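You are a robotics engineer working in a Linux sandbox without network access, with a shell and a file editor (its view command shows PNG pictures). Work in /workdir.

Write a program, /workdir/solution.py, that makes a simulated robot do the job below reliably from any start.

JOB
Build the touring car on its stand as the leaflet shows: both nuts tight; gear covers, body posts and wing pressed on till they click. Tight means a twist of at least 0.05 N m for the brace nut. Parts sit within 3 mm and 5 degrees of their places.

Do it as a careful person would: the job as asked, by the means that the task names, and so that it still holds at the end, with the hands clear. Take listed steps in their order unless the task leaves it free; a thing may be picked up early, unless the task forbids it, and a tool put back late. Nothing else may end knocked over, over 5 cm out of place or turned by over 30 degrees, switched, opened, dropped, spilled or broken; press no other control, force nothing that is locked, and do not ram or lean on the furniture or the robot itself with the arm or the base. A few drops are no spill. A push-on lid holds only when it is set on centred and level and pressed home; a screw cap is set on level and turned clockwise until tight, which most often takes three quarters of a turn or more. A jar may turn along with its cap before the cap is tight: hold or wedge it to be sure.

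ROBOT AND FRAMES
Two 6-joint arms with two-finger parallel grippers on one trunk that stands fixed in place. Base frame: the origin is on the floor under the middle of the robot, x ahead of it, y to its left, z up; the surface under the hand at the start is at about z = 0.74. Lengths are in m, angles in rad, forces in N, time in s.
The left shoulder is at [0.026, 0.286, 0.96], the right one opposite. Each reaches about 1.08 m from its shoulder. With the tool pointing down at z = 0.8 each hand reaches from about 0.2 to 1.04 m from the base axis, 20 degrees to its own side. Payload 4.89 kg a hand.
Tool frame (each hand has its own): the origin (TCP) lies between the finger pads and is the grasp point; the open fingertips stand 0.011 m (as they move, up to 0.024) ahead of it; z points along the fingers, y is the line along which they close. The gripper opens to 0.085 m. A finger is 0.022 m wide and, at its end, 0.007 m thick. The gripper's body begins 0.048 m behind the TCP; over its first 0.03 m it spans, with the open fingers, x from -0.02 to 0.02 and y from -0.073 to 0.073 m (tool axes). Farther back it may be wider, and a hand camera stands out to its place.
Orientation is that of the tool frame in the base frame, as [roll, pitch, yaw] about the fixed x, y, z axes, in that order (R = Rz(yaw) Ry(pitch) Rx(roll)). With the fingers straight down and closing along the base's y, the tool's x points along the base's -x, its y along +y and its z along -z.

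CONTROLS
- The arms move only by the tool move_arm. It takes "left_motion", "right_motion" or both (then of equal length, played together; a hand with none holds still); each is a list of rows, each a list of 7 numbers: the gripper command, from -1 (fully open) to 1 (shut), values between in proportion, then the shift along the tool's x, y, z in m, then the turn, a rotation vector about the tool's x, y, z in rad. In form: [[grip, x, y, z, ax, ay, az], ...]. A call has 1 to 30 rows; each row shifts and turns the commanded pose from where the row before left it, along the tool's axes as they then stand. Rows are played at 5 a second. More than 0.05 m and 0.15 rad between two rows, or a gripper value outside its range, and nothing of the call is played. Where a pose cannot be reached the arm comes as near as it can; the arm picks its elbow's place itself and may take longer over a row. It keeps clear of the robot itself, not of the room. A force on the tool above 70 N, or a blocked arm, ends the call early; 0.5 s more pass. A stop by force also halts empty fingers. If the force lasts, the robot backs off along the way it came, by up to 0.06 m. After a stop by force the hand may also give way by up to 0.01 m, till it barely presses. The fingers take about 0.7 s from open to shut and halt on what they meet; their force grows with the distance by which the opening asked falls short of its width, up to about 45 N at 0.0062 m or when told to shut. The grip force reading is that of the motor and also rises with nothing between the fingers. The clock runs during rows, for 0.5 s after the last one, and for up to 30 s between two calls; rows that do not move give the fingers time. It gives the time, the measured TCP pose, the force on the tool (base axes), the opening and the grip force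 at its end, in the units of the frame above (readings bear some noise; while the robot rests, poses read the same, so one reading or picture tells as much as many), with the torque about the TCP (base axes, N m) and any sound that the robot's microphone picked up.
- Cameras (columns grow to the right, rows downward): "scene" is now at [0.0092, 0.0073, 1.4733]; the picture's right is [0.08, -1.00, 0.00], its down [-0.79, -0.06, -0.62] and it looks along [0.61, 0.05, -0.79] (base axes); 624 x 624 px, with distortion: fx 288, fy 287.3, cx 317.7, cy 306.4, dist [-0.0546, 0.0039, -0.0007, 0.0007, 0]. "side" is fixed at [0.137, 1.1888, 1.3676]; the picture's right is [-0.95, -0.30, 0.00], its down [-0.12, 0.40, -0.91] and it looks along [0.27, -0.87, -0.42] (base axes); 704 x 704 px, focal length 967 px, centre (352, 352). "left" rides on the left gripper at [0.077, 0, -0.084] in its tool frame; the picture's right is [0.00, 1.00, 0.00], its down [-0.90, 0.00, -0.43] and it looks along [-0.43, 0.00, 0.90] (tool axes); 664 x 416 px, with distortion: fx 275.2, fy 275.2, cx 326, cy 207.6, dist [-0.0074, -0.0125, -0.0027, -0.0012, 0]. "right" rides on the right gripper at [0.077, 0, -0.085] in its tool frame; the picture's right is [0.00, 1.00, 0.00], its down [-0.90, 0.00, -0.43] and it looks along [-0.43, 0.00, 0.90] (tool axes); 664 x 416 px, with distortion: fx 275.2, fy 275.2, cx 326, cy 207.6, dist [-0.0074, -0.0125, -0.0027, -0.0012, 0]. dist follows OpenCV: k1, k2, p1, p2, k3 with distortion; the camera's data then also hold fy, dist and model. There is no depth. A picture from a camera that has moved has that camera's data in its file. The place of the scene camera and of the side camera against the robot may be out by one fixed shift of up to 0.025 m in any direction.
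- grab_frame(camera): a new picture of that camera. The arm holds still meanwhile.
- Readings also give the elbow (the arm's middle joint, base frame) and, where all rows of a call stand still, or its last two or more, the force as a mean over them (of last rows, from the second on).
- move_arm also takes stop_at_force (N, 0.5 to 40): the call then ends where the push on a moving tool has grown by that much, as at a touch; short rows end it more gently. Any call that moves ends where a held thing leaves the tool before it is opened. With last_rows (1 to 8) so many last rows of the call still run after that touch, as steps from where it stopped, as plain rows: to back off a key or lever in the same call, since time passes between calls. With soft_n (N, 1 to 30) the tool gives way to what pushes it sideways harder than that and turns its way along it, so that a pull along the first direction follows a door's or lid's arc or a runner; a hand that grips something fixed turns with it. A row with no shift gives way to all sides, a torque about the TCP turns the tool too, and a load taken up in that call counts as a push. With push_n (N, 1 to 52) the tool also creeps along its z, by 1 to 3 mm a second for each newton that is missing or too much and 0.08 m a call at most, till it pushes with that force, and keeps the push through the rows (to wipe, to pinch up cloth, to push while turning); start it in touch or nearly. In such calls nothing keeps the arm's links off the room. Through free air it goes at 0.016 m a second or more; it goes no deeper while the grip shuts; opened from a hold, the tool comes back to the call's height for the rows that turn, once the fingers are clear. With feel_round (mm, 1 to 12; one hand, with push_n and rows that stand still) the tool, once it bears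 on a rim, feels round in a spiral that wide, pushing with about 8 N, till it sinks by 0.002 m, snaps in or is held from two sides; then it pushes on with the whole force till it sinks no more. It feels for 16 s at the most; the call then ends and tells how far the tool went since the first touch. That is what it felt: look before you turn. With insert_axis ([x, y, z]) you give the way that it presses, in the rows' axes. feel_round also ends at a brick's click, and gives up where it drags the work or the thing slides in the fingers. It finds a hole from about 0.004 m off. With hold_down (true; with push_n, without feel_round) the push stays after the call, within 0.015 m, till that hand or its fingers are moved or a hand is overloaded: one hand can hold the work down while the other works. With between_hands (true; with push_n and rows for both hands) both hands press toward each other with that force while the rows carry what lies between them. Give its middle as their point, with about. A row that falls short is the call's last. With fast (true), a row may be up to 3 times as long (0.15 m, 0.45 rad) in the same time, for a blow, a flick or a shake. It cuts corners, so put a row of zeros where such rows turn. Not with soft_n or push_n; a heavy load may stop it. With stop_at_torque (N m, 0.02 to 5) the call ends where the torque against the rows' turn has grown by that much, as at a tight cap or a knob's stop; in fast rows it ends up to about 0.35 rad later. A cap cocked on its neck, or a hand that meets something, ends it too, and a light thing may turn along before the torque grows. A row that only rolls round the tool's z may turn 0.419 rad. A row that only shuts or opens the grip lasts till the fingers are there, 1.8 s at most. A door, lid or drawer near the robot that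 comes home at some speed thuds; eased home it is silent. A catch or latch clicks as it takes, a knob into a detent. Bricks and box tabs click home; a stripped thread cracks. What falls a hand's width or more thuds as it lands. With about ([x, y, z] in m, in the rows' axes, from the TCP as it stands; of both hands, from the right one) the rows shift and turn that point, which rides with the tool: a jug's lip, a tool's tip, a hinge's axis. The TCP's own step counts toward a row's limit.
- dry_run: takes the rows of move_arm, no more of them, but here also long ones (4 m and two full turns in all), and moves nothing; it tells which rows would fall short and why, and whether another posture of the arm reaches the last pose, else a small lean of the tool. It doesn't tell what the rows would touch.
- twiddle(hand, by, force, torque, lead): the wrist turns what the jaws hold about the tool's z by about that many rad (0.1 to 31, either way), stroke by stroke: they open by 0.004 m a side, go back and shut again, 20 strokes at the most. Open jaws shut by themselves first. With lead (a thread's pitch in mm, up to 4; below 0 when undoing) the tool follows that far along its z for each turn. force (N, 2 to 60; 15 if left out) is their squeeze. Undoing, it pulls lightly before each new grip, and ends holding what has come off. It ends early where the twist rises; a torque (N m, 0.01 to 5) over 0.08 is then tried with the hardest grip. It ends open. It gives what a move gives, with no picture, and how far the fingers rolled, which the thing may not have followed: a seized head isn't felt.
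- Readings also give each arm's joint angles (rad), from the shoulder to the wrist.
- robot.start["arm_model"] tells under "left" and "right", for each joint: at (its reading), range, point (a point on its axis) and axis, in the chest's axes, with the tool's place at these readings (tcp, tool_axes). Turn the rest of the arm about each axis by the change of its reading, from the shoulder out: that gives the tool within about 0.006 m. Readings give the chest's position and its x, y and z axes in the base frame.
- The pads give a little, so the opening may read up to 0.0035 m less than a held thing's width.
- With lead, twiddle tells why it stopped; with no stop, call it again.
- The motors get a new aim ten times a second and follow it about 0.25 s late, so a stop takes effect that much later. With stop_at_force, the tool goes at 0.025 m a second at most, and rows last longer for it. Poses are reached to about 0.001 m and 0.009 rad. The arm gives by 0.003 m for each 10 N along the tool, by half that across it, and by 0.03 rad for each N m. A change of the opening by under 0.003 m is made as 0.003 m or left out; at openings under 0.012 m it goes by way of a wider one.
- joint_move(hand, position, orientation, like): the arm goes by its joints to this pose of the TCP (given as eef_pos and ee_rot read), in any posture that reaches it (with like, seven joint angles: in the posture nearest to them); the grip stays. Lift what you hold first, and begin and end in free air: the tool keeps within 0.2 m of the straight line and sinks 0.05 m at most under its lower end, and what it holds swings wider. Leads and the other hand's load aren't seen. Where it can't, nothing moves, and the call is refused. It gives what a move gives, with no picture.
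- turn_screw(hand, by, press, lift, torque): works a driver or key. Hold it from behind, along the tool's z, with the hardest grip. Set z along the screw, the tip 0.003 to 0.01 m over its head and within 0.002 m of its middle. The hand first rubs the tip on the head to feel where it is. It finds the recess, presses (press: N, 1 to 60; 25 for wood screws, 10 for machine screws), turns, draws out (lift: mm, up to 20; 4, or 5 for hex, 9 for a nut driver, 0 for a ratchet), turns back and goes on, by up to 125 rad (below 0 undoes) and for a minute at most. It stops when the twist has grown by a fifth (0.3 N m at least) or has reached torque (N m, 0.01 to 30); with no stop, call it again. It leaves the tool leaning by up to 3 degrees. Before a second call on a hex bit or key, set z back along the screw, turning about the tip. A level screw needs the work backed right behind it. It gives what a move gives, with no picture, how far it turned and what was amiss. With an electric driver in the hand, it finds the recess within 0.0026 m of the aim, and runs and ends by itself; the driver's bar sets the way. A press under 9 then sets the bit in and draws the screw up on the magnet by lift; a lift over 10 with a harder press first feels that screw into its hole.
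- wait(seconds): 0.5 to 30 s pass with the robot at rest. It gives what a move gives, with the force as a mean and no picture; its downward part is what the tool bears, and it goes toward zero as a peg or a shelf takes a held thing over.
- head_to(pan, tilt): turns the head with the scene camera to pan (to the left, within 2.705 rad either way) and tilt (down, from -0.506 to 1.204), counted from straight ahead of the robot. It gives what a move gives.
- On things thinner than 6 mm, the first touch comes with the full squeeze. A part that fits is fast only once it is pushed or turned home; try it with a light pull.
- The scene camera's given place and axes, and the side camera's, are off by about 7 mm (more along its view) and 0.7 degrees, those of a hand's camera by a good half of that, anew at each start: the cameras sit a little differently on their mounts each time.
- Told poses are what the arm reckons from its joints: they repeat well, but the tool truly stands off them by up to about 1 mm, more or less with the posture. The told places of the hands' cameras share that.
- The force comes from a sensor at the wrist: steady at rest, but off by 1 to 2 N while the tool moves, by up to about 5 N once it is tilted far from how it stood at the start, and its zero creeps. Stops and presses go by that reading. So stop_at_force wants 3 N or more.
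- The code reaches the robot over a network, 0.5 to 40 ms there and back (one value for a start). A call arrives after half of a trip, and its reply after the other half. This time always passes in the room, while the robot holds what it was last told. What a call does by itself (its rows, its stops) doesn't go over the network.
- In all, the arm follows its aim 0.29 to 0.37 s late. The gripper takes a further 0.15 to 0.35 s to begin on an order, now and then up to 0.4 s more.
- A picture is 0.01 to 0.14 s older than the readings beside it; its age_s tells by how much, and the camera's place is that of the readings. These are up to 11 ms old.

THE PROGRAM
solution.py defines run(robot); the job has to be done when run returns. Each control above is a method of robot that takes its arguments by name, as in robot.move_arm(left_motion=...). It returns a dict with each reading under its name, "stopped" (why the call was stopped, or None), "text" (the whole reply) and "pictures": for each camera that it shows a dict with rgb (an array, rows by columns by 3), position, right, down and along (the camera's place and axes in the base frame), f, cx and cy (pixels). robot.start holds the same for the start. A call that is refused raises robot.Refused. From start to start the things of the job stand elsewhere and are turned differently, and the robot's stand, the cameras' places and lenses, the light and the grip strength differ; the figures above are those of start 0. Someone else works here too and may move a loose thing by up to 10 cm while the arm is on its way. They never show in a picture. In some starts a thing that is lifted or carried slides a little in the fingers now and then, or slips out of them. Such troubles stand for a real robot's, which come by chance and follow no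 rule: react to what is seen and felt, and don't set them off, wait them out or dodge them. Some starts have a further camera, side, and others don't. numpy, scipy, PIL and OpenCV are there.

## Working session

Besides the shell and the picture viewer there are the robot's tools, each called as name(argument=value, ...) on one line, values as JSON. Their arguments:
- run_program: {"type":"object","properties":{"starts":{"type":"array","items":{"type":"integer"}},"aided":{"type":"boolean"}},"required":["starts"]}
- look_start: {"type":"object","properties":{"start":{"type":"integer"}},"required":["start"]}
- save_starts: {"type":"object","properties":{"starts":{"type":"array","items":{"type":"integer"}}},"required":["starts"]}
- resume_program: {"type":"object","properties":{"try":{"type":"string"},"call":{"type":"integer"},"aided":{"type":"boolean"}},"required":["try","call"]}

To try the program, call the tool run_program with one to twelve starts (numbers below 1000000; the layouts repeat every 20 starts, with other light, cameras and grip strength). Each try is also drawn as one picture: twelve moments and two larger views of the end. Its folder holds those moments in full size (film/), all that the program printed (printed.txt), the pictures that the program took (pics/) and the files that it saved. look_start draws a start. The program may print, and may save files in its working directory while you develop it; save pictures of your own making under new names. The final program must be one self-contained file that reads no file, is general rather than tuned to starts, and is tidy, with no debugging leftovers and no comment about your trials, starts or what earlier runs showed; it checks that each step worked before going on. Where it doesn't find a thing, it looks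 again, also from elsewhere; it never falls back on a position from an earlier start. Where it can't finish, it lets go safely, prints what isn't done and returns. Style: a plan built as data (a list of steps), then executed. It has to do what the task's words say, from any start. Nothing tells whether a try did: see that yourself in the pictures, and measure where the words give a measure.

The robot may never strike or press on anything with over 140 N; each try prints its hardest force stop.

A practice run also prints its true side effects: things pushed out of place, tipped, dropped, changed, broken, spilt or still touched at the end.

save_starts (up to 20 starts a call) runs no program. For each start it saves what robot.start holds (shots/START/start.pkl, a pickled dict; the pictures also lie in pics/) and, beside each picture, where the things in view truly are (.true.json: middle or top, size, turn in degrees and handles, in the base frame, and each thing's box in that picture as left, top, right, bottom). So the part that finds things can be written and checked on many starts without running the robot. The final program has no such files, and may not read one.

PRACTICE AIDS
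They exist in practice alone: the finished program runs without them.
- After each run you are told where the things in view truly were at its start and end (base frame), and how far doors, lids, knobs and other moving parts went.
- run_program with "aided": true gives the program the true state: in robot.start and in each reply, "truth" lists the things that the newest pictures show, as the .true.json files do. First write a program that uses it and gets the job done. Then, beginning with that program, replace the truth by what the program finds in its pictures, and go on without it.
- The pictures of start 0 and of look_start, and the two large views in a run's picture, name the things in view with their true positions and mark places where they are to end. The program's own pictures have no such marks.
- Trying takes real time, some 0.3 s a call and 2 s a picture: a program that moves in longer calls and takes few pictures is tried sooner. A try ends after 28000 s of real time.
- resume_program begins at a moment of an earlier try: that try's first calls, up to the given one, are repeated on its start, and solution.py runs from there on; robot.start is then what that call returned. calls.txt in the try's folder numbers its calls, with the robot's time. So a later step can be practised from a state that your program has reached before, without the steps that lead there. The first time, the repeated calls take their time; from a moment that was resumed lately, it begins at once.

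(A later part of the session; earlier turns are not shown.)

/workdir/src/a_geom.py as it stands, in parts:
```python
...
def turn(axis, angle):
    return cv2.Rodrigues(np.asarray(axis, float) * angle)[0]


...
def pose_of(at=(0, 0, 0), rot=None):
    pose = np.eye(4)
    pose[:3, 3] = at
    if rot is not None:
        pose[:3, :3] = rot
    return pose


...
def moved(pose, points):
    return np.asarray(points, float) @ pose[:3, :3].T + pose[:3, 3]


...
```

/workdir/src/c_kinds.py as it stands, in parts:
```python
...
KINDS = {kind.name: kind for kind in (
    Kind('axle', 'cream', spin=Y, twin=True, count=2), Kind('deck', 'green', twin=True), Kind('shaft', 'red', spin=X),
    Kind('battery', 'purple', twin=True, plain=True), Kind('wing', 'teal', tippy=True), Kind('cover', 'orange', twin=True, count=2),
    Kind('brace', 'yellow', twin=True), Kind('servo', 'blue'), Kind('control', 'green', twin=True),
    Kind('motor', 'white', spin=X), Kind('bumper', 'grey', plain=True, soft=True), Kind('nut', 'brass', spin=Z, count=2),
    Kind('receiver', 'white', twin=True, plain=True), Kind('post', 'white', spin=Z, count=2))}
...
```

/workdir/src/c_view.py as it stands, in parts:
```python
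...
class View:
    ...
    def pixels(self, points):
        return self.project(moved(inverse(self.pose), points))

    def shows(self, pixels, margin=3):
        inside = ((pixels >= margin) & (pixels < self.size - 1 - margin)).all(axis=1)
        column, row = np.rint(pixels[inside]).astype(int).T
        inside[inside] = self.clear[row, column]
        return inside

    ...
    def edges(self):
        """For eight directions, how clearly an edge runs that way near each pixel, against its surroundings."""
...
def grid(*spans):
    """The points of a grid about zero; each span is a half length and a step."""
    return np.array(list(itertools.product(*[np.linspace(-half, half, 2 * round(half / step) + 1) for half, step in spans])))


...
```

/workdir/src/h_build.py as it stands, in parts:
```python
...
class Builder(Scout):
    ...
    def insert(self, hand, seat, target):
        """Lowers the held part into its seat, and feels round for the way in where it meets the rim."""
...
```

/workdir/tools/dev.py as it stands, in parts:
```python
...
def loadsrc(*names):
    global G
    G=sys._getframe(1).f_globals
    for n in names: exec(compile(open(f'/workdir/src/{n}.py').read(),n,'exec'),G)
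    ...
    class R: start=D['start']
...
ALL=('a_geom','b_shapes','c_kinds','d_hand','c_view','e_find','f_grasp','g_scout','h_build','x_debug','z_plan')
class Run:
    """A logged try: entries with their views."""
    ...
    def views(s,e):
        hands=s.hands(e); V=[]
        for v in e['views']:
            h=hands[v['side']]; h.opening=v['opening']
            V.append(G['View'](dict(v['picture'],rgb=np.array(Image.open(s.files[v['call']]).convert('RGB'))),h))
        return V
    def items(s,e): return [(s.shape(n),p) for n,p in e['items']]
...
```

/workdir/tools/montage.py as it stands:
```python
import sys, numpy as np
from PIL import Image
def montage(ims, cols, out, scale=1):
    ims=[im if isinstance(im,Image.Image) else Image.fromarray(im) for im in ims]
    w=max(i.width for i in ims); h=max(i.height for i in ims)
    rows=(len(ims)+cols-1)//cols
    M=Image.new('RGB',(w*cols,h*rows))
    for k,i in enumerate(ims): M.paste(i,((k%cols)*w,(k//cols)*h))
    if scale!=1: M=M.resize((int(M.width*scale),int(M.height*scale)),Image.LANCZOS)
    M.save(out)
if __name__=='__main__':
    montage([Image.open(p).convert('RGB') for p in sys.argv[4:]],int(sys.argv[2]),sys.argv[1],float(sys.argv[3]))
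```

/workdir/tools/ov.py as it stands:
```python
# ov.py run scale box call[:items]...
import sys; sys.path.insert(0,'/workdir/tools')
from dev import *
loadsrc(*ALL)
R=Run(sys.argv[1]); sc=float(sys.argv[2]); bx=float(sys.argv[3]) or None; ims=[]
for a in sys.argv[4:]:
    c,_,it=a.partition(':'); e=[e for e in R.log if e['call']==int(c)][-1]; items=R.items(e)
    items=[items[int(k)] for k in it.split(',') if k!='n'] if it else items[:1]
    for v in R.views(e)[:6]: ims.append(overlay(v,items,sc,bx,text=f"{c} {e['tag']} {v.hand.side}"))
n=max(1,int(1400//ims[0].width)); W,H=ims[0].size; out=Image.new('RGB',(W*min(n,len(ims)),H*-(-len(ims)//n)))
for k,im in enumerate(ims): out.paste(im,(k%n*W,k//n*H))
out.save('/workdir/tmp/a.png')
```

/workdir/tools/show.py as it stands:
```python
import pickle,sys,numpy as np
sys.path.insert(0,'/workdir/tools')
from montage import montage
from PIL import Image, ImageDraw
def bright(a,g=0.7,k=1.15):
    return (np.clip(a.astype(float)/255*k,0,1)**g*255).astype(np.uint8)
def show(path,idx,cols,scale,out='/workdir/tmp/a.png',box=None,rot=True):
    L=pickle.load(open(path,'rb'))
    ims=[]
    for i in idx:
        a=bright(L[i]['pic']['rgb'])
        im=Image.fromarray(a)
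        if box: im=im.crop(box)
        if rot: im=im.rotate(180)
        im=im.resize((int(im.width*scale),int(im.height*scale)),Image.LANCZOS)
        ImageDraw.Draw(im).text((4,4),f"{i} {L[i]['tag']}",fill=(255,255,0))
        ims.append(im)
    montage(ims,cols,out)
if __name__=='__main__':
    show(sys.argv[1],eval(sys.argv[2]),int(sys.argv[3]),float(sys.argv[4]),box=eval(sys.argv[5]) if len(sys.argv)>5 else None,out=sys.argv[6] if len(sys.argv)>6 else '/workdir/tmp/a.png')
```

```bash
cd /workdir && cat tmp/n2.py; cat src/e_find.py; grep -h -A4 "move.*w32" runs/01[6-9]_*/notes.txt | grep "move\|gripped" | cut -c1-140
```

```text
import sys; sys.path.insert(0,'/workdir/tools')
from dev import *
loadsrc(*ALL)
src=open('src/e_find.py').read().replace("        results.append((score + 0.04 * hole_evidence(kind.shape, pose, views), pose))\n    return max","        results.append((score + 0.04 * hole_evidence(kind.shape, pose, views), pose)); print(' ',fmt((results[-1][0],hole_evidence(kind.shape, pose, views),likeness(pose),agreement.mean(),len(agreement),support)),fmt(where(bench,kind,pose)))\n    return max").replace("    flat = [pose for rank","    print([(round(s,2),where(bench,kind,p)[1:]) for s,p in flat])\n    flat = [pose for rank")
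exec(src)
R=Run(sys.argv[1]); 
for c in sys.argv[2:]:
    e=[e for e in R.log if e['call']==int(c)][0]; kind=KINDS[e['tag'].split()[1]]
    V=R.views(e); b=R.bench(e); p0,exp=R.items(e)[0][1],R.items(e)[1][1]
    things=[(s,q) for s,q in b.things() if not (s is kind.shape and np.linalg.norm(q[:3,3]-p0[:3,3])<25)]
    res=search(kind,V,b,things,expected=exp)
    ims=[Image.fromarray(v.colour(kind.key)).convert('RGB') for v in V]
# ---------------------------------------------------------------------------
# Finding parts by their colours
# ---------------------------------------------------------------------------

RING = np.ones((7, 7), np.uint8)
LIKELY, SURE = 0.46, 0.55


def covered(view, things, height):
    """The pixels taken by the fingers and by those solids of the things that stand higher than the height."""
    canvas = np.zeros(view.clear.shape, np.uint8)
    for shape, pose in things:
        corners = moved(pose, shape.corners)
        local = moved(inverse(view.pose), corners)
        pixels = view.project(local)
        for span in shape.spans:
            if corners[span, 2].max() > height and local[span, 2].min() > 5:
                fill(canvas, pixels[span], 1)
    return (cv2.dilate(canvas, np.ones((5, 5), np.uint8)) > 0) | ~view.clear


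class Likeness:
    """Scores poses of a shape near a place by painting it into views: the overlap of its colours with those
    seen (0 to 1), where the key colour counts most. Channel 0 of the maps holds any of its colours, channel 1
    the key colour and the last two the others."""

    def __init__(self, shape, key, views, things, place, grain=1.1):
        self.shape = shape
        colours = [key] + sorted({s.colour for s in shape.solids} - {key})
        self.paints = [(255, *(255 * (c == s.colour) for c in colours)) for s in shape.solids]
        self.views = []
        for view in views:
            maps = np.dstack([view.colour(c) for c in (colours * 4)[:4]])[..., [3, 0, 1, 2]].copy()
            maps[..., 0] = maps.max(axis=2) * ~covered(view, things, -math.inf)
            maps[covered(view, things, place[2])] = (0, 90, 90, 90)
            detail = view.focal[0] / np.linalg.norm(view.pose[:3, 3] - place)
            scale = min(1, 1 / (detail * grain))
            maps = cv2.resize(maps, None, fx=scale, fy=scale, interpolation=cv2.INTER_AREA)
            self.views.append((view, inverse(view.pose), maps, scale, (detail * scale) ** -2))

    def __call__(self, pose, count=None):
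        matched, total = np.zeros(2), np.full(2, 1e-9)
        for view, to_camera, maps, scale, weight in self.views[:count]:
            local = to_camera @ pose
            pixels = (view.project(moved(local, self.shape.corners)) + 0.5) * scale - 0.5
            left, top, width, height = cv2.boundingRect(pixels.astype(np.float32)) + np.array([-3, -3, 6, 6])
            if max(width, height) > 1000:
                return 0
            pixels = ((pixels - (left, top)) * 16).astype(np.int32)
            canvas = np.zeros((height, width, 4), np.uint8)
            for k in np.argsort(-np.square(moved(local, self.shape.centres)).sum(axis=1)):
                cv2.fillConvexPoly(canvas, cv2.convexHull(pixels[self.shape.spans[k]]), self.paints[k], cv2.LINE_8, 4)
            area = np.array(cv2.sumElems(canvas)[:2])
            seen = maps[max(0, top):max(0, top + height), max(0, left):max(0, left + width)]
            canvas = canvas[max(0, -top):, max(0, -left):][:seen.shape[0], :seen.shape[1]]
            sums, inside, spilt = np.zeros(4), 0, 0
            if seen.size:
                sums, inside = np.array(cv2.sumElems(seen & canvas)), cv2.sumElems(canvas)[:2]
                spilt = cv2.sumElems(seen & seen[..., :1] & cv2.dilate(canvas, RING) & ~canvas)[:2]
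            matched += weight * ([sums[1:].sum(), sums[1]] + 0.35 * (area - inside))
            total += weight * (area + spilt)
        return (matched / total).mean()

    def slide(self, pose, eye, rises):
        """The best of the poses that lie higher by these rises on the ray to the eye."""
        ray = eye - moved(pose, self.shape.middle)
        return max((shifted(pose, rise * ray / ray[2]) for rise in rises), key=self)

    def climb(self, pose, steps, freedoms, axes=None):
        """The best pose nearby, as (score, pose). Freedoms 0 to 2 are shifts along the axes (level ones unless
        given) and 3 to 5 turns about them."""
        if axes is None:
            long = pose[:3, np.argmax((self.shape.high - self.shape.low) * np.hypot(pose[0, :3], pose[1, :3]))]
            axes = turn(Z, math.atan2(long[1], long[0]))
        frame = pose_of(moved(pose, self.shape.middle), axes)
        riding = inverse(frame) @ pose
        squares = np.square(np.ptp(moved(riding, self.shape.corners), axis=0))
        moves = np.diag(1 / np.r_[1, 1, 1, np.sqrt(squares.sum() - squares) / 3 + 4])
        best = self(pose)
        for step in steps:
            for _ in range(6):
                before = best
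                for freedom in freedoms:
                    for _ in range(2):
                        trial = nudged(frame, step * moves[freedom])
                        if (score := self(trial @ riding)) > best:
                            frame, best = trial, score
                            break
                        moves[freedom] *= -1
                if best < before + 0.004:
                    break
        return best, frame @ riding


def blobs(kind, view, things, height):
    """Places at that height where the view shows a patch of the part's key colour, of about its size."""
    mask = (view.colour(kind.key) > 110) & ~covered(view, things, height - 5)
    mask = cv2.morphologyEx(mask.astype(np.uint8), cv2.MORPH_OPEN, np.ones((3, 3), np.uint8))
    _, _, stats, centres = cv2.connectedComponentsWithStats(mask)
    found = []
    for count, centre in zip(stats[1:, cv2.CC_STAT_AREA], centres[1:]):
        if count > 12:
            place = view.ground_point(centre, height)
            ray = moved(inverse(view.pose), place)
            share = count * ray[2] ** 3 / np.linalg.norm(ray) / view.focal.prod() / kind.key_area
            if 0.15 < share < 3.5:
                found.append((abs(math.log(share)), place, view, centre))
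    return found


def best_views(views, place, things, count):
    """Up to so many views that show the place well, from different sides."""
    rays = {}
    for view in views:
        eye = view.pose[:3, 3]
        around = place + 9 * np.vstack([np.eye(3), -np.eye(3)[:2]])
        seen = view.shows(view.pixels(around))
        for shape, pose in things:
            seen &= ~shape.hides(moved(inverse(pose), eye), moved(inverse(pose), around), slack=12)
        if seen.sum() > 1:
            rays[view] = (place - eye, seen.mean())
    chosen = []

    def worth(view):
        ray, seen = rays[view]
        novel = min([angle_between(ray, rays[other][0]) for other in chosen] + [0.5])
        return seen ** 2 * (0.2 + novel) / np.linalg.norm(ray) ** 2

    while len(chosen) < min(count, len(rays)):
        chosen.append(max((view for view in rays if view not in chosen), key=worth))
    return chosen


def resting_guesses(kind, view, pixel, level):
    """All the ways in which the part can lie at that level with its key colour at the pixel."""
    guesses = []
    for up in kind.ups:
        x, y, _ = view.ground_point(pixel, level + (kind.key_point - kind.shape.corners).dot(up).max())
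        round_top = kind.spin is not None and abs(kind.spin @ up) > 0.99
        yaws = np.arange(0, 1 if round_top else 180 if kind.twin and abs(up[2]) > 0.99 else 360, 15) * DEG
        guesses += [kind.resting(up, yaw, [x, y, level]) for yaw in yaws]
    return guesses


def hole_evidence(shape, pose, views):
    """Whether the views show a dark spot wherever a small hole of the shape faces them (-1 to 1)."""
    evidence, ring = [], np.array([(math.cos(k), math.sin(k), 0) for k in range(6)])
    for view, (centre, normal, diameter) in itertools.product(views, shape.marks):
        eye, centre = moved(inverse(pose), view.pose[:3, 3]), np.array([centre], float)
        if diameter < 9 and unit(eye - centre[0]) @ normal > 0.25 and not shape.hides(eye, centre)[0]:
            pixels = view.pixels(moved(pose, centre + np.vstack([0.2 * ring, 0.85 * ring]) @ swing(Z, normal).T * diameter))
            if view.shows(pixels).all():
                column, row = np.rint(pixels).astype(int).T
                inner, outer = np.log(view.rgb[row, column] + 10.0).mean(axis=1).reshape(2, -1)
                evidence.append(2 * ramp(np.sort(outer)[1] - inner.min(), 0.35, 0.4) - 1)
    return sum(evidence) / max(len(evidence), len(views))


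def recognise(kind, views, bench, things, guesses, eye, rises=range(-12, 17, 4)):
    """The guess that matches best once it is refined, as (score, pose); the guesses look right from the eye but
    may be off in height. The part is taken to lie in one of its resting ways, upright above all, unless
    another pose matches clearly better."""
    likeness = Likeness(kind.shape, kind.key, views, things, moved(guesses[0], kind.shape.middle))
    ranked = sorted(((likeness(pose, 2), pose) for pose in guesses), key=lambda pair: -pair[0])
    lifted, first = max(((likeness.slide(pose, eye, rises), pose) for _, pose in ranked[:6]), key=lambda pair: likeness(pair[0]))
    if abs((way := lifted[:3, 3] - first[:3, 3])[2]) > 5:
        ranked += [(likeness(pose, 2), pose) for pose in (shifted(guess, way) for guess in guesses)]
        ranked.sort(key=lambda pair: -pair[0])
    starts = []
    for score, pose in ranked:
        kin = [other for other in starts if kind.apart(pose[2, :3], other[2, :3]) < 5 * DEG]
        if (score > max(0.15, (0.7 if kin else 0.55) * ranked[0][0]) and len(kin) < 2 + 2 * (len(starts) < 6)
                and all(misfit(kind, pose, other)[1] > 40 * DEG or abs(pose[2, 3] - other[2, 3]) > 5 for other in kin)):
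            starts.append(pose)
    flat = sorted((likeness.climb(pose, (3, 1.5), (0, 1, 5)) for pose in starts), key=lambda pair: -pair[0])
    flat = [pose for rank, (score, pose) in enumerate(flat) if score > max(0.25, flat[0][0] - 0.16)
            and (rank < 3 or all(kind.apart(pose[2, :3], other[2, :3]) > 5 * DEG for _, other in flat[:rank]))]
    chosen = flat[:2] + [pose for pose in flat[2:] if pose[2, 2] > 0.99][:1]
    raised = [likeness.climb(likeness.slide(pose, eye, (0, -3, 3, -6, 6)), (1.5,), (2, 0, 1, 5))[1] for pose in chosen]
    tilted = [likeness.climb(pose, (3, 1.5), (3, 4, 2, 0, 1, 5))[1] for pose in raised]
    swept = []
    if flat and kind.shape.radius < 20:
        centred = [shifted(pose, (moved(flat[0], kind.key_point) - moved(pose, kind.key_point)) * [1, 1, 0]) for pose in guesses]
        swept = sweep(kind.shape, centred, grid((2.1, 0.7), (2.1, 0.7), (2, 1)), views, things, 4)
    fits = [fit(kind.shape, pose, views, (3, 3, 3, tilt, tilt, 0.15), things)
            for poses, tilt in ((flat + raised + swept, 1e-4), (raised + tilted, 0.15)) for pose in poses]
    results, edges = [(0, guesses[0])], max([len(agreement) for _, agreement in fits], default=1)
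    for pose, agreement in fits:
        up, support = pose[2, :3], gap(kind.shape, pose, [(ROOM, bench.mat)] + things, 4, enough=-5)
        score = 0.5 * (likeness(pose) + 0.3 + (agreement - 0.3).sum() / edges) - 0.02 * max(0, abs(support) - 1.5)
        score += 0.025 + 0.02 * any(kind.apart(up, rest) < 0.3 * DEG for rest in kind.ups) + (0.05 if kind.plain else 0.012) * (up[2] - 1)
        results.append((score + 0.04 * hole_evidence(kind.shape, pose, views), pose))
    return max(results, key=lambda pair: pair[0])


def alike(kind, pose, other):
    """The pose, turned within the part's symmetry to come nearest to the other."""
    options = [pose, pose @ pose_of(rot=turn(Z, math.pi))][:1 + kind.twin]
    if kind.spin is not None:
        options = [pose_of(p[:3, 3], swing(other[:3, :3] @ kind.spin, p[:3, :3] @ kind.spin) @ other[:3, :3]) for p in options]
    return max(options, key=lambda p: np.sum(p[:3, :3] * other[:3, :3]))


def misfit(kind, pose, other):
    """How far apart two poses of a part are: the distance of its middles and the angle."""
    pose = alike(kind, pose, other)
    return (np.linalg.norm(moved(pose, kind.shape.middle) - moved(other, kind.shape.middle)),
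            np.linalg.norm(rotvec(inverse(other) @ pose)))


def search(kind, views, bench, things, count=1, raised=0, expected=None):
    """The likeliest poses of a part among the things as (score, pose), best first. raised is how far over
    the mat it is thought to lie; an expected pose is tried first."""
    height = bench.mat[2, 3] + raised + kind.key_point[2] - kind.shape.low[2]
    seeds = [seed for view in views for seed in blobs(kind, view, things, height) if bench.holds(seed[1])]
    tried, results = [], []
    if expected is not None:
        key, lowest = moved(expected, kind.key_point), moved(expected, kind.shape.corners)[:, 2].min()
        level = lowest if lowest > bench.level(key) + 12 else bench.level(key)
        guesses = [expected] + resting_guesses(kind, views[0], views[0].pixels(key[None])[0], level)
        results.append(recognise(kind, views, bench, things, guesses, views[0].pose[:3, 3]))
    for _, place, view, pixel in sorted(seeds, key=lambda s: s[0] + np.linalg.norm(s[1] - s[2].pose[:3, 3]) / 150):
        if len(tried) > count + 7 or sum(score > SURE for score, _ in results) >= count:
            break
        explained = any(score > LIKELY and kind.shape.nearest(moved(inverse(pose), place[None]), 12) < 12
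                        for score, pose in results)
        if not explained and all(np.linalg.norm(place - other) > 12 for other in tried):
            tried.append(place)
            if chosen := best_views(views, place, things, 3):
                guesses = resting_guesses(kind, view, pixel, bench.level(place) + raised)
                results.append(recognise(kind, chosen, bench, things, guesses, view.pose[:3, 3]))
    distinct = []
    for score, pose in sorted(results, key=lambda pair: -pair[0]):
        if all(misfit(kind, pose, other)[0] > 10 for _, other in distinct):
            distinct.append((score, pose))
    return distinct


# ---------------------------------------------------------------------------
# The chassis, and the true places of the cameras
# ---------------------------------------------------------------------------

def spot_chassis(view, height):
    """The rough pose of the chassis, whose red studs stand out, and how well its edges agree (0 to 1)."""
    mask = (view.colour('red') > 110) & view.clear
    _, _, stats, centres = cv2.connectedComponentsWithStats(mask.astype(np.uint8))
    largest = np.argsort(-stats[1:, cv2.CC_STAT_AREA])[:14] + 1
    places = [view.ground_point(centres[k], height + 36) for k in largest]
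    if not places:
        return None, 0
    likeness = Likeness(CHASSIS, 'red', [view], [], places[0], grain=3)
    guesses = [pose_of(place - 36 * Z, turn(Z, yaw * DEG)) @ pose_of((-x, -y, 0))
               for place in places for yaw in range(-160, -19, 10) for x, y in ((-32, -35), (60, -35))]
    guesses = [pose for pose in guesses if view.shows(view.pixels(moved(pose, CHASSIS.centres))).mean() > 0.6]
    climbs = [likeness.climb(pose, (8, 4, 2), (0, 1, 5))[1] for pose in sorted(guesses, key=likeness)[-8:]]
    fits = [fit(CHASSIS, pose, [view], (5, 5, 1, 0.002, 0.002, 0.05), reaches=(6, 4, 3, 2, 1.5)) for pose in climbs]
    return max(((pose, agreement.mean()) for pose, agreement in fits), key=lambda pair: pair[1], default=(None, 0))


def calibrate(hand, views, car):
    """Corrects the place of the hand's camera so that its views agree about the chassis.
    Gives the chassis' pose and how far the views still disagree (1 is usual)."""
    def errors(steps):
        mount, pose = nudged(hand.told_mount, steps[:6]), nudged(car, steps[6:])
        apart = [offset(local, inverse(view.tool @ mount) @ pose) / np.repeat((0.4, 0.002), 3) for view, local in zip(views, seen)]
        return np.concatenate(apart + [steps / np.repeat((5, 0.01, 15, 0.03), 3)])

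    steps = np.zeros(12)
    for reaches in ((8, 6, 4, 3, 2), (5, 3, 2, 1.5), (3, 2, 1.5, 1.5)):
        pose, seen = nudged(car, steps[6:]), []
        for view in views:
            starts = [pose]
            if not steps.any():
                likeness = Likeness(CHASSIS, 'red', [view], [], pose[:3, 3] + 30 * Z)
                starts.append(likeness.climb(pose, (6, 3, 1.5), (0, 1, 2, 5))[1])
            fits = [fit(CHASSIS, start, [view], (5, 5, 5, 0.02, 0.02, 0.02), reaches=reaches) for start in starts]
            seen.append(inverse(view.pose) @ max(fits, key=lambda pair: pair[1].mean())[0])
        result = least_squares(errors, steps, loss='soft_l1', x_scale=np.repeat((1, 0.005, 1, 0.005), 3))
        steps, hand.mount = result.x, nudged(hand.told_mount, result.x[:6])
    return nudged(car, steps[6:]), math.sqrt(np.mean(result.fun[:-12] ** 2))


def mat_colour(views, mat):
    """The colour of the mat in these views, which all other colours are judged against."""
    spots = moved(mat, grid((340, 8), (160, 8), (0, 1)) - 76 * Y)
    samples = []
    for view in views:
        pixels = view.pixels(spots)
        column, row = np.rint(pixels[view.shows(pixels)]).astype(int).T
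        samples.append(view.rgb[row, column])
    samples = np.vstack(samples).astype(np.float32)
    bright = samples[samples[:, 1] > np.percentile(samples[:, 1], 40)]
    return np.median(bright / bright[:, 1:2], axis=0) * np.float32(np.percentile(bright[:, 1], 30))
 218   765   move right seat c1.4 w32+12/8 tip[-0.1 0.0 11.0] lean 3/0 pull 0
 227   785     gripped 32.5 of 32 off [0.6 -0.7 -0.1] [0.2 0.2 -0.1] [0.0 0.1 0.7]
 248   824   move right seat c1.4 w32+12/8 tip[-0.1 0.0 11.0] lean 1/0 pull 0
 256   840     gripped 32.0 of 32 off [-0.2 0.2 -0.3] [0.2 -0.2 0.1] [-0.1 0.0 0.3]
 210   725   move right seat c1.4 w32+12/8 tip[-0.1 0.0 11.0] lean 1/0 pull 0
 219   743     gripped 31.9 of 32 off [-0.1 0.8 0.1] [0.2 -0.3 0.0] [-0.4 0.6 -0.1]
 204   743   move left seat c1.5 w32+12/8 tip[-0.1 0.0 15.0] lean 0/0 pull 0
 214   766     gripped 31.9 of 32 off [-0.3 -0.2 0.2] [0.0 0.0 -0.1] [-0.2 0.6 0.6]
 220   765   move right seat c1.4 w32+12/8 tip[-0.1 0.0 11.0] lean 2/0 pull 0
 229   783     gripped 32.4 of 32 off [-0.6 -0.5 -0.1] [0.2 0.1 0.1] [0.4 -0.2 0.5]
 358  1014   move left seat c1.4 w32+12/8 tip[-0.1 0.0 11.0] lean 2/0 pull 0
 365  1028     gripped 32.0 of 32 off [-0.1 0.0 -0.1] [-0.0 0.1 -0.0] [0.2 -0.2 0.3]
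 226   782   move right seat c1.4 w32+12/8 tip[-0.1 0.0 11.0] lean 1/0 pull 0
 235   800     gripped 32.3 of 32 off [-0.2 0.0 0.1] [0.0 0.0 -0.1] [-0.1 -0.4 0.2]
 536  1417   move left aside c4.6 w32+12/10 tip[-5.0 4.0 16.0] lean 0/0 pull 0
 545  1438     gripped 31.7 of 32 off [0.6 0.0 0.3] [0.2 -0.0 0.2] [-0.1 0.2 1.6]
 228   779   move left seat c1.4 w32+12/8 tip[-0.1 0.0 11.0] lean 0/0 pull 0
 238   804     gripped 32.0 of 32 off [-0.1 0.3 0.1] [0.0 -0.3 0.2] [0.2 -0.1 -0.7]
 231   784   move left seat c1.4 w32+12/8 tip[-0.1 0.0 11.0] lean 3/0 pull 0
 238   798     gripped 32.5 of 32 off [-0.0 -0.0 0.3] [-0.0 0.1 -0.1] [-0.2 0.1 0.5]
 283   879   move left seat c1.4 w32+12/8 tip[-0.1 0.0 11.0] lean 2/0 pull 0
 291   897     gripped 32.1 of 32 off [0.6 0.1 0.3] [0.1 -0.0 -0.1] [-0.1 -0.1 0.3]
 252   820   move right seat c1.5 w32+12/8 tip[-0.1 0.0 15.0] lean 3/0 pull 0
 261   838     gripped 32.4 of 32 off [-0.3 0.2 -0.3] [-0.1 -0.2 0.1] [-0.1 0.3 -0.7]
 315   961   move left seat c1.4 w32+12/8 tip[-0.1 0.0 11.0] lean 2/0 pull 0
 323   975     gripped 32.3 of 32 off [0.2 0.3 0.2] [-0.0 -0.1 0.1] [0.9 1.2 0.5]
 285   892   move right seat c1.4 w32+12/8 tip[-0.1 0.0 11.0] lean 2/0 pull 0
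 293   906     gripped 32.5 of 32 off [0.1 -0.4 0.2] [-0.1 0.0 0.1] [-1.0 -0.0 -0.1]
 265   840   move left seat c1.4 w32+12/8 tip[-0.1 0.0 11.0] lean 2/0 pull 0
 274   866     gripped 32.5 of 32 off [-0.2 -0.1 0.3] [-0.1 -0.0 0.2] [0.6 0.2 0.1]
 234   798   move left seat c1.4 w32+12/8 tip[-0.1 0.0 11.0] lean 0/0 pull 0
 241   813     gripped 32.1 of 32 off [-0.1 -0.5 0.2] [-0.1 0.1 -0.2] [-0.4 -0.3 -0.3]
 630  1620   move right aside c7.8 w32+12/10 tip[-0.0 0.0 16.0] lean 15/15 pull 0
 639  1637     gripped 24.0 of 32 off [0.5 0.6 0.1] [0.0 0.2 0.2] [0.2 -1.7 1.1]
```

```bash
cd /workdir && OMP_NUM_THREADS=1 python tmp/n2.py 019_start214 588 633 679 2>&1 | cut -c1-200; python tools/ov.py 019_start214 5 50 588 633 679
```

```text
[(np.float64(0.84), (0, -104)), (np.float64(0.79), (180, 75)), (np.float64(0.7), (180, -60)), (np.float64(0.7), (0, 120)), (np.float64(0.69), (180, 7)), (np.float64(0.69), (0, -173)), (np.float64(0.63
  (0.62 0.00 0.84 0.33 372 -1.76) ([-389.3 60.6 3.3] 0 -105)
  (0.55 0.00 0.83 0.24 727 -1.17) ([-390.2 60.6 1.2] 180 74)
  (0.39 0.00 0.69 0.12 729 -3.49) ([-388.8 64.3 -1.9] 180 -60)
  (0.62 0.00 0.84 0.33 372 -1.76) ([-389.3 60.6 3.3] 0 -105)
  (0.57 0.00 0.84 0.26 730 -1.73) ([-389.4 60.4 3.4] 180 75)
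  (0.65 0.00 0.85 0.51 364 1.63) ([-389.5 60.6 4.5] 9 -105)
  (0.61 0.00 0.87 0.36 728 0.42) ([-389.6 60.8 3.5] 173 75)
  (0.65 0.00 0.85 0.51 364 1.73) ([-389.4 60.6 4.5] 9 -105)
  (0.61 0.00 0.85 0.36 728 1.34) ([-389.3 60.6 4.3] 172 75)
[(np.float64(0.8), (0, 180)), (np.float64(0.79), (180, 0)), (np.float64(0.65), (0, 117)), (np.float64(0.65), (180, -70)), (np.float64(0.65), (0, -113)), (np.float64(0.65), (180, 67)), (np.float64(0.56
  (0.71 0.00 0.79 0.69 417 1.09) ([-44.5 -223.5 7.3] 0 180)
  (0.64 0.00 0.80 0.44 713 -0.00) ([-44.8 -222.9 6.2] 180 -1)
  (0.50 0.00 0.65 0.22 320 0.63) ([-42.3 -222.7 6.9] 0 116)
  (0.71 0.00 0.79 0.69 417 1.09) ([-44.5 -223.5 7.3] 0 180)
  (0.64 0.00 0.80 0.44 713 -0.00) ([-44.8 -222.9 6.2] 180 -1)
  (0.50 0.00 0.65 0.23 320 -1.39) ([-43.1 -220.6 4.9] 0 120)
  (0.68 0.00 0.79 0.71 381 0.89) ([-44.6 -223.5 7.3] 0 180)
  (0.64 0.00 0.80 0.44 713 -0.03) ([-44.8 -222.9 6.3] 180 -1)
  (0.50 0.00 0.65 0.23 320 -1.51) ([-43.2 -220.7 4.8] 0 120)
  (0.59 0.00 0.80 0.57 372 -4.00) ([-44.6 -223.2 5.1] 8 179)
  (0.57 0.00 0.79 0.38 704 -1.96) ([-44.7 -224.2 6.6] 173 1)
  (0.38 0.00 0.70 0.28 346 -8.53) ([-43.6 -220.7 4.2] 28 107)
[(np.float64(0.86), (180, 0)), (np.float64(0.85), (0, 0)), (np.float64(0.7), (180, -70)), (np.float64(0.69), (0, 112)), (np.float64(0.69), (180, 67)), (np.float64(0.69), (0, -113)), (np.float64(0.62),
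  (0.70 0.00 0.85 0.50 740 0.47) ([-41.9 -218.3 6.7] 180 0)
  (0.67 0.00 0.85 0.56 408 1.21) ([-42.0 -218.9 7.7] 0 0)
  (0.48 0.00 0.70 0.21 733 -1.06) ([-41.7 -218.8 5.2] 180 -71)
  (0.70 0.00 0.85 0.50 740 0.47) ([-41.9 -218.3 6.7] 180 0)
  (0.67 0.00 0.85 0.56 408 1.21) ([-42.0 -218.9 7.7] 0 0)
  (0.68 0.00 0.85 0.50 742 0.18) ([-41.9 -218.3 6.7] 179 0)
  (0.67 0.00 0.85 0.55 408 0.81) ([-42.0 -218.7 7.4] 1 0)
  (0.68 0.00 0.85 0.51 740 0.23) ([-41.9 -218.2 6.7] 180 0)
  (0.68 0.00 0.85 0.58 408 0.34) ([-41.9 -218.3 6.9] 1 0)
```

View /workdir/tmp/a.png

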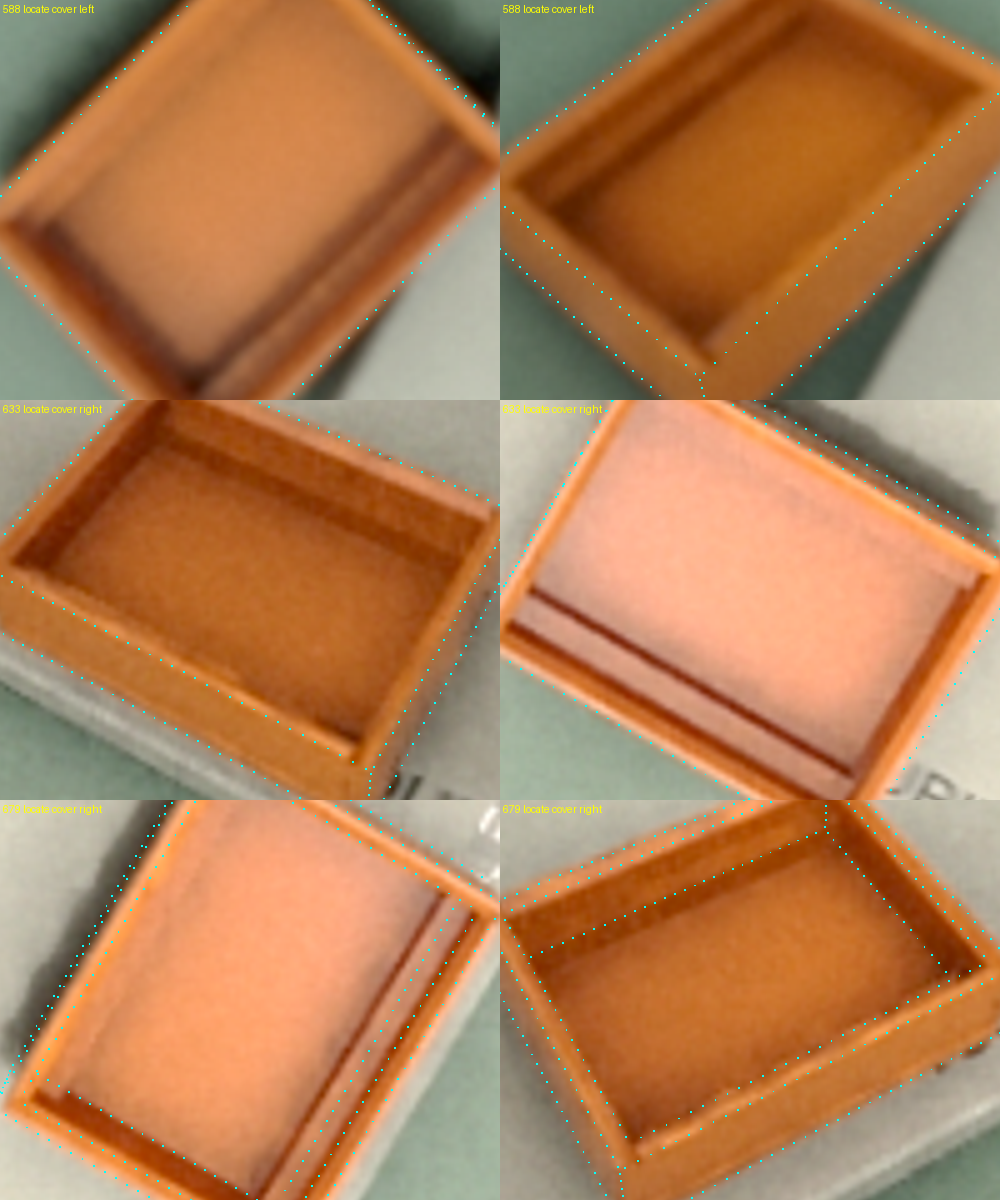

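```bash
cd /workdir && cat src/c_view.py; cat tools/ov.py
```

```text
# ---------------------------------------------------------------------------
# Pictures, and fitting a shape to the edges in them
# ---------------------------------------------------------------------------

def told_pose(picture):
    u, _, vt = np.linalg.svd(np.array([picture['right'], picture['down'], picture['along']]).T)
    return pose_of(np.array(picture['position']) * 1000, u @ vt)


# Each colour's palest and deepest tint against the mat's (log red/green, log blue/green), how far a pixel may
# stray to the side of these, and the range of its log brightness.
COLOURS = dict(
    purple=((0.08, 0.17), (0.66, 1.24), 0.12, (-1.6, 0.7)),
    yellow=((0.13, -0.48), (0.36, -2.4), 0.12, (-1.3, 0.9)),
    brass=((0.08, -0.28), (0.37, -1.35), 0.125, (-1.6, 0.7)),
    orange=((0.62, -0.08), (0.82, -1.9), 0.25, (-1.6, 0.9)),
    cream=((0.044, -0.066), (0.15, -0.23), 0.045, (-0.7, 0.7)),
    red=((0.36, 0.07), (2.7, 0.48), 0.2, (-1.8, 0.8)),
    green=((-0.33, -0.27), (-3.5, -2.6), 0.33, (-2.1, 0.7)),
    teal=((-0.36, 0.01), (-2.0, 0.04), 0.16, (-1.5, 0.7)),
    blue=((-0.1, 0.22), (-0.8, 1.24), 0.22, (-1.6, 0.7)),
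    white=((0.014, 0.029), (0.075, 0.163), 0.04, (-0.7, 2.0)),
    grey=((0.007, 0.028), (0.048, 0.192), 0.055, (-1.5, -0.02)),
    black=((0.0, 0.0), (0.075, 0.3), 0.12, (-9.0, -0.45)),
)


def ramp(values, middle, width):
    return (0.5 + (values - middle) / width).clip(0, 1)


class View:
    """A picture of a hand's camera; clear marks the pixels that the fingers leave free."""

    def __init__(self, picture, hand):
        self.hand, self.rgb = hand, np.asarray(picture['rgb'], np.uint8)
        self.focal = np.array([picture['f'], picture.get('fy', picture['f'])])
        self.centre = np.array([picture['cx'], picture['cy']])
        self.dist = np.array(picture.get('dist', np.zeros(5)), float)
        self.tool = told_pose(picture) @ inverse(hand.told_mount)
        self.size = np.array(self.rgb.shape[1::-1])
        fingers = np.zeros(self.rgb.shape[:2], np.uint8)
        for solid in gripper_shape(round(np.clip(hand.opening, 0, OPEN))).solids:
            fill(fingers, self.project(moved(inverse(hand.mount), solid.corners)), 1)
        margin = 5 if hand.calibrated else 41
        self.clear = cv2.dilate(fingers, np.ones((margin, margin), np.uint8)) == 0
        self.tints, self.maps = None, {}

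    @property
    def pose(self):
        return self.tool @ self.hand.mount

    def project(self, points):
        """Pixels of points given in the camera's frame; far outside the picture for those it can't see."""
        flat = (points[:, :2] / np.maximum(points[:, 2:], 1e-3)).clip(-9, 9)
        k1, k2, p1, p2, _ = self.dist
        r2 = np.minimum(np.square(flat).sum(axis=1, keepdims=True), 2.8)
        skew = np.array([p2, p1])
        return (flat * (1 + r2 * (k1 + k2 * r2) + 2 * flat @ skew[:, None]) + r2 * skew) * self.focal + self.centre

    def pixels(self, points):
        return self.project(moved(inverse(self.pose), points))

    def shows(self, pixels, margin=3):
        inside = ((pixels >= margin) & (pixels < self.size - 1 - margin)).all(axis=1)
        column, row = np.rint(pixels[inside]).astype(int).T
        inside[inside] = self.clear[row, column]
        return inside

    def colour(self, name):
        """How much each pixel looks like that colour (0 to 255)."""
        if self.tints is None:
            logs = np.log(cv2.GaussianBlur(self.rgb.astype(np.float32), (0, 0), 0.7) / self.hand.mat_colour + 0.05)
            tints = np.stack([logs[..., 0] - logs[..., 1], logs[..., 2] - logs[..., 1], logs.max(axis=2)])
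            mat = tints[:, (np.hypot(tints[0], tints[1]) < 0.025) & (tints[2] > -0.6)]
            if mat.shape[1] > 8000:
                tints -= (np.median(mat, axis=1) - [0, 0, 0.05])[:, None, None]
            self.tints = tints.astype(np.float16)
        if name not in self.maps:
            pale, deep, stray, (darkest, brightest) = COLOURS[name]
            red, blue, light = self.tints.astype(np.float32) - np.float32([*pale, 0])[:, None, None]
            a, b = unit(np.subtract(deep, pale)).tolist()
            along, aside = red * a + blue * b, np.abs(red * b - blue * a)
            likeness = (ramp(along, 0, 0.5 * stray) * ramp(-along, -math.dist(pale, deep), stray)
                        * ramp(-aside, -stray, 0.8 * stray) * ramp(light, darkest, 0.3) * ramp(-light, -brightest, 0.3))
            self.maps[name] = (255 * likeness).astype(np.uint8)
        return self.maps[name]

    def edges(self):
        """For eight directions, how clearly an edge runs that way near each pixel, against its surroundings."""
        smooth = cv2.GaussianBlur(self.rgb.astype(np.float32), (0, 0), 0.6)
        right, down = (cv2.Scharr(smooth, -1, *order, scale=1 / 32) for order in ((1, 0), (0, 1)))
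        products = [(a * b).sum(axis=2) for a, b in ((down, down), (right, down), (right, right))]
        maps = []
        for angle in np.arange(8) * math.pi / 8:
            c, s = math.cos(angle), math.sin(angle)
            across = products[0] * c * c - products[1] * 2 * c * s + products[2] * s * s
            square = np.maximum(across - 4 * (products[0] + products[2] - across), 0)
            normal = cv2.line(np.zeros((3, 3), np.uint8), *[(1 - k * round(s), 1 + k * round(c)) for k in (-1, 1)], 1)
            crest = square / (square + 64) * (across >= cv2.dilate(across, normal))
            near = np.minimum(cv2.GaussianBlur(crest, (0, 0), 1.3) * 3.3, 1)
            maps.append(((near - 0.7 * cv2.blur(near, (15, 15)) - 0.1) * self.clear).astype(np.float16))
        return np.pad(maps, ((0, 0), (1, 1), (1, 1)))

    def ground_point(self, pixel, height):
        """Where the ray through the pixel meets the level plane at that height."""
        matrix = np.array([[self.focal[0], 0, self.centre[0]], [0, self.focal[1], self.centre[1]], [0, 0, 1]])
        flat = cv2.undistortPoints(np.array([[pixel]], float), matrix, self.dist)[0, 0]
        ray, eye = self.pose[:3, :3] @ [*flat, 1], self.pose[:3, 3]
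        return eye + ray * (height - eye[2]) / min(ray[2], -1e-3)


def fill(canvas, pixels, value):
    cv2.fillConvexPoly(canvas, cv2.convexHull((pixels * 16).astype(np.int32)), value, cv2.LINE_8, 4)


def find_edges(image, pixels, normals, reach):
    """For each pixel the signed way along its normal to the likeliest edge, and that edge's strength."""
    step = 0.5 if reach < 5 else 1.0
    ways = np.arange(-reach - 1 - step, reach + 1 + step + 0.01, step)
    spots = pixels[:, None] + ways[None, :, None] * normals[:, None]
    along = normals[:, None, ::-1] * [1, -1]
    profile = sum(cv2.remap(image, (spots + s * along).astype(np.float32), None, cv2.INTER_CUBIC,
                            borderMode=cv2.BORDER_REPLICATE).astype(np.float32) for s in (-1, 0, 1)) / 3
    slope = np.linalg.norm(profile[:, 2:] - profile[:, :-2], axis=2) / (2 * step)
    left, middle, right = slope[:, :-2], slope[:, 1:-1], slope[:, 2:]
    ways = ways[2:-2]
    merit = np.where((middle >= left) & (middle > right), middle * np.exp(-(ways / reach) ** 2), 0)
    rows, best = np.arange(len(pixels)), merit.argmax(axis=1)
    left, middle, right = left[rows, best], middle[rows, best], right[rows, best]
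    fine = (0.5 * (right - left) / np.maximum(2 * middle - left - right, 1e-6)).clip(-0.5, 0.5)
    return ways[best] + fine * step, np.where(merit[rows, best] > 0, middle, 0)


def edges_in_view(shape, pose, view, others):
    """The shape's edge samples that the view shows, given other shapes at their poses."""
    eye = view.pose[:3, 3]
    index = shape.edges_seen(moved(inverse(pose), eye))
    index = index[view.shows(view.pixels(moved(pose, shape.points[index])))]
    for other, at in others:
        to_other = inverse(at)
        index = index[~other.hides(moved(to_other, eye), moved(to_other @ pose, shape.points[index]))]
    return index


def edge_rows(shape, pose, view, index, reach):
    """Linear equations for a step of the pose that brings these edge samples onto the picture's edges."""
    local = inverse(view.pose) @ pose
    points = moved(local, shape.traces[index])
    pixels = view.project(points)
    rates = np.stack([view.project(points + 0.01 * axis) - pixels for axis in local[:3, :3].T], axis=2) * 100
    normals = unit(np.einsum('ijk,ik->ij', rates, shape.tangents[index]))[:, ::-1] * [1, -1]
    pull = np.einsum('ij,ijk->ik', normals, rates)
    return np.c_[pull, np.cross(shape.points[index], pull)], *find_edges(view.rgb, pixels, normals, reach)


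def fit(shape, pose, views, spread, others=(), axes=np.eye(3), reaches=(4, 3, 2, 1.5, 1.5)):
    """The pose that matches the pictures' edges, and how well each edge sample agrees (0 to 1).
    spread says how far the shape's middle may shift along the axes and turn about them."""
    to_axes = axes.T @ pose[:3, :3]
    stiffness = np.block([[to_axes, to_axes @ np.cross(np.eye(3), shape.middle).T], [np.zeros((3, 3)), to_axes]])
    stiffness /= np.array(spread)[:, None]
    start, prior = pose, stiffness.T @ stiffness
    for turn_number, reach in enumerate(reaches):
        if turn_number % 2 == 0:
            seen = [(view, edges_in_view(shape, pose, view, others)) for view in views]
        found = [edge_rows(shape, pose, view, index, reach) for view, index in seen if len(index)]
        if not found:
            return start, np.zeros(1)
        rows, ways, strength = map(np.concatenate, zip(*found))
        step = np.zeros(6)
        for scale in (0.8, 0.5, 0.35, 0.3):
            miss = (ways - rows @ step) / max(scale * reach, 0.7)
            weight = strength ** 2 / (strength ** 2 + 64) / (1 + miss ** 2) ** 2
            step = np.linalg.solve(rows.T @ (rows * weight[:, None]) + prior,
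                                   rows.T @ (weight * ways) + prior @ offset(pose, start))
        pose = nudged(pose, step)
    return pose, weight


def grid(*spans):
    """The points of a grid about zero; each span is a half length and a step."""
    return np.array(list(itertools.product(*[np.linspace(-half, half, 2 * round(half / step) + 1) for half, step in spans])))


def sweep(shape, poses, shifts, views, others, count):
    """Of all these poses under all these shifts, so many that match the views' edges best, no two of them alike."""
    found = []
    for pose in poses:
        scores = np.zeros(len(shifts))
        for view in views:
            eye, index = inverse(view.pose), edges_in_view(shape, pose, view, others)
            stride = len(index) // 160 + 1
            points = moved(eye @ pose, shape.traces[index[::stride]])
            runs = view.project(points + shape.tangents[index[::stride]] @ (eye @ pose)[:3, :3].T) - view.project(points)
            ways = np.rint(np.arctan2(runs[:, 1], runs[:, 0]) * 8 / math.pi).astype(int) % 8
            pixels = view.project((points + (shifts @ eye[:3, :3].T)[:, None]).reshape(-1, 3))
            column, row = np.rint(pixels + 1).clip(0, view.size + 1).astype(int).T.reshape(2, len(shifts), -1)
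            scores += view.edges[ways, row, column].sum(axis=1, dtype=float) * stride
        found += [(scores[k], shifted(pose, shifts[k])) for k in np.argsort(-scores)[:30]]
    best, corners = [], shape.corners[::len(shape.corners) // 12 + 1]
    for _, pose in sorted(found, key=lambda pair: -pair[0]):
        if len(best) < count and all(np.abs(moved(pose, corners) - moved(other, corners)).max() > 2.5 for other in best):
            best.append(pose)
    return best
# ov.py run scale box call[:items]...
import sys; sys.path.insert(0,'/workdir/tools')
from dev import *
loadsrc(*ALL)
R=Run(sys.argv[1]); sc=float(sys.argv[2]); bx=float(sys.argv[3]) or None; ims=[]
for a in sys.argv[4:]:
    c,_,it=a.partition(':'); e=[e for e in R.log if e['call']==int(c)][-1]; items=R.items(e)
    items=[items[int(k)] for k in it.split(',') if k!='n'] if it else items[:1]
    for v in R.views(e)[:6]: ims.append(overlay(v,items,sc,bx,text=f"{c} {e['tag']} {v.hand.side}"))
n=max(1,int(1400//ims[0].width)); W,H=ims[0].size; out=Image.new('RGB',(W*min(n,len(ims)),H*-(-len(ims)//n)))
for k,im in enumerate(ims): out.paste(im,(k%n*W,k//n*H))
out.save('/workdir/tmp/a.png')
```

```bash
cd /workdir && cat > tmp/n5.py <<'E'
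import sys,glob; sys.path.insert(0,'/workdir/tools')
from dev import *
loadsrc(*ALL)
kind=KINDS['cover']
spots=grid((24,1),(18,1),(0,1))+12.5*Z
for d in sorted(glob.glob('runs/019_*')):
    try: R=Run(d.split('/')[-1])
    except Exception as e: continue
    for e in R.log:
        if e['tag']=='locate cover':
            V=R.views(e); p=R.items(e)[0][1]
            if p[2,2]<-0.9: p=p@pose_of(12.5*Z,turn(X,math.pi))
            out=[]
            for v in V:
                px=v.pixels(moved(p,spots)); c,r=np.rint(px[v.shows(px)]+1).astype(int).T
                m=v.edges[:,r,c].max(axis=0)
                out.append((round(float((m>0.1).mean()),2),round(float((m>0.25).mean()),2),round(float(m.astype(float).clip(0).mean()),3)))
            print(d[-3:],e['call'],round(p[2,2],2),out)
E
OMP_NUM_THREADS=1 python tmp/n5.py
```

```text
202 600 0.98 [(0.13, 0.09, 0.049), (0.16, 0.06, 0.043)]
202 631 1.0 [(0.15, 0.08, 0.041), (0.12, 0.06, 0.037)]
202 662 1.0 [(0.09, 0.02, 0.021), (0.16, 0.11, 0.063)]
205 414 1.0 [(0.15, 0.1, 0.06), (0.16, 0.08, 0.048)]
205 454 1.0 [(0.16, 0.11, 0.064), (0.15, 0.11, 0.065)]
208 426 1.0 [(0.15, 0.12, 0.064), (0.12, 0.04, 0.029)]
208 458 1.0 [(0.16, 0.09, 0.058), (0.2, 0.15, 0.079)]
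210 515 0.99 [(0.04, 0.01, 0.011), (0.16, 0.06, 0.044)]
210 547 1.0 [(0.18, 0.16, 0.084), (0.15, 0.13, 0.075)]
211 482 1.0 [(0.13, 0.09, 0.054), (0.21, 0.13, 0.073)]
211 514 1.0 [(0.1, 0.03, 0.026), (0.19, 0.16, 0.089)]
212 479 1.0 [(0.17, 0.12, 0.069), (0.15, 0.07, 0.042)]
212 511 0.97 [(0.15, 0.1, 0.063), (0.11, 0.04, 0.031)]
213 545 0.98 [(0.15, 0.1, 0.051), (0.21, 0.13, 0.075)]
213 578 1.0 [(0.18, 0.11, 0.062), (0.1, 0.03, 0.027)]
214 561 1.0 [(0.04, 0.01, 0.011), (0.17, 0.11, 0.058)]
214 588 0.99 [(0.25, 0.17, 0.095), (0.31, 0.19, 0.113)]
214 633 1.0 [(0.36, 0.21, 0.124), (0.44, 0.33, 0.152)]
214 679 1.0 [(0.38, 0.25, 0.13), (0.37, 0.21, 0.125)]
214 705 -0.01 [(0.16, 0.09, 0.054), (0.39, 0.32, 0.158)]
214 749 1.0 [(0.15, 0.1, 0.06), (0.16, 0.12, 0.07)]
215 534 1.0 [(0.15, 0.1, 0.055), (0.1, 0.06, 0.034)]
215 578 1.0 [(0.17, 0.11, 0.06), (0.15, 0.12, 0.07)]
215 612 1.0 [(0.16, 0.11, 0.066), (0.15, 0.06, 0.041)]
217 454 1.0 [(0.16, 0.12, 0.072), (0.16, 0.11, 0.056)]
217 486 1.0 [(0.19, 0.13, 0.073), (0.06, 0.01, 0.016)]
218 487 1.0 [(0.14, 0.1, 0.056), (0.14, 0.06, 0.039)]
218 519 1.0 [(0.18, 0.12, 0.067), (0.12, 0.09, 0.054)]
```

```bash
cd /workdir && sed -i 's/grid((24,1),(18,1),(0,1))/grid((22,1),(16,1),(0,1))/' tmp/n5.py && OMP_NUM_THREADS=1 python tmp/n5.py
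```

```text
202 600 0.98 [(0.15, 0.1, 0.056), (0.11, 0.03, 0.028)]
202 631 1.0 [(0.17, 0.09, 0.046), (0.14, 0.07, 0.041)]
202 662 1.0 [(0.05, 0.01, 0.014), (0.17, 0.12, 0.071)]
205 414 1.0 [(0.16, 0.11, 0.07), (0.15, 0.08, 0.048)]
205 454 1.0 [(0.18, 0.13, 0.074), (0.17, 0.13, 0.074)]
208 426 1.0 [(0.17, 0.15, 0.076), (0.1, 0.01, 0.021)]
208 458 1.0 [(0.16, 0.11, 0.064), (0.2, 0.16, 0.082)]
210 515 0.99 [(0.05, 0.01, 0.013), (0.15, 0.06, 0.041)]
210 547 1.0 [(0.19, 0.17, 0.094), (0.18, 0.15, 0.087)]
211 482 1.0 [(0.15, 0.11, 0.066), (0.23, 0.13, 0.074)]
211 514 1.0 [(0.12, 0.04, 0.031), (0.19, 0.16, 0.093)]
212 479 1.0 [(0.17, 0.13, 0.074), (0.14, 0.07, 0.042)]
212 511 0.97 [(0.16, 0.12, 0.072), (0.11, 0.04, 0.031)]
213 545 0.98 [(0.18, 0.12, 0.061), (0.21, 0.15, 0.081)]
213 578 1.0 [(0.19, 0.13, 0.069), (0.11, 0.04, 0.03)]
214 561 1.0 [(0.03, 0.01, 0.009), (0.18, 0.13, 0.066)]
214 588 0.99 [(0.16, 0.1, 0.064), (0.24, 0.14, 0.08)]
214 633 1.0 [(0.24, 0.11, 0.074), (0.32, 0.22, 0.106)]
214 679 1.0 [(0.29, 0.18, 0.098), (0.27, 0.12, 0.08)]
214 705 -0.01 [(0.14, 0.08, 0.048), (0.4, 0.34, 0.161)]
214 749 1.0 [(0.16, 0.12, 0.069), (0.18, 0.14, 0.081)]
215 534 1.0 [(0.18, 0.13, 0.065), (0.12, 0.07, 0.04)]
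215 578 1.0 [(0.17, 0.11, 0.062), (0.16, 0.13, 0.079)]
215 612 1.0 [(0.17, 0.13, 0.074), (0.13, 0.06, 0.039)]
217 454 1.0 [(0.17, 0.13, 0.082), (0.16, 0.11, 0.055)]
217 486 1.0 [(0.17, 0.13, 0.072), (0.07, 0.02, 0.019)]
218 487 1.0 [(0.16, 0.12, 0.065), (0.14, 0.08, 0.043)]
218 519 1.0 [(0.17, 0.12, 0.067), (0.15, 0.11, 0.065)]
```

```bash
cd /workdir && python tools/ov.py 019_start210 4 70 515 547
```

```text
(no output)
```

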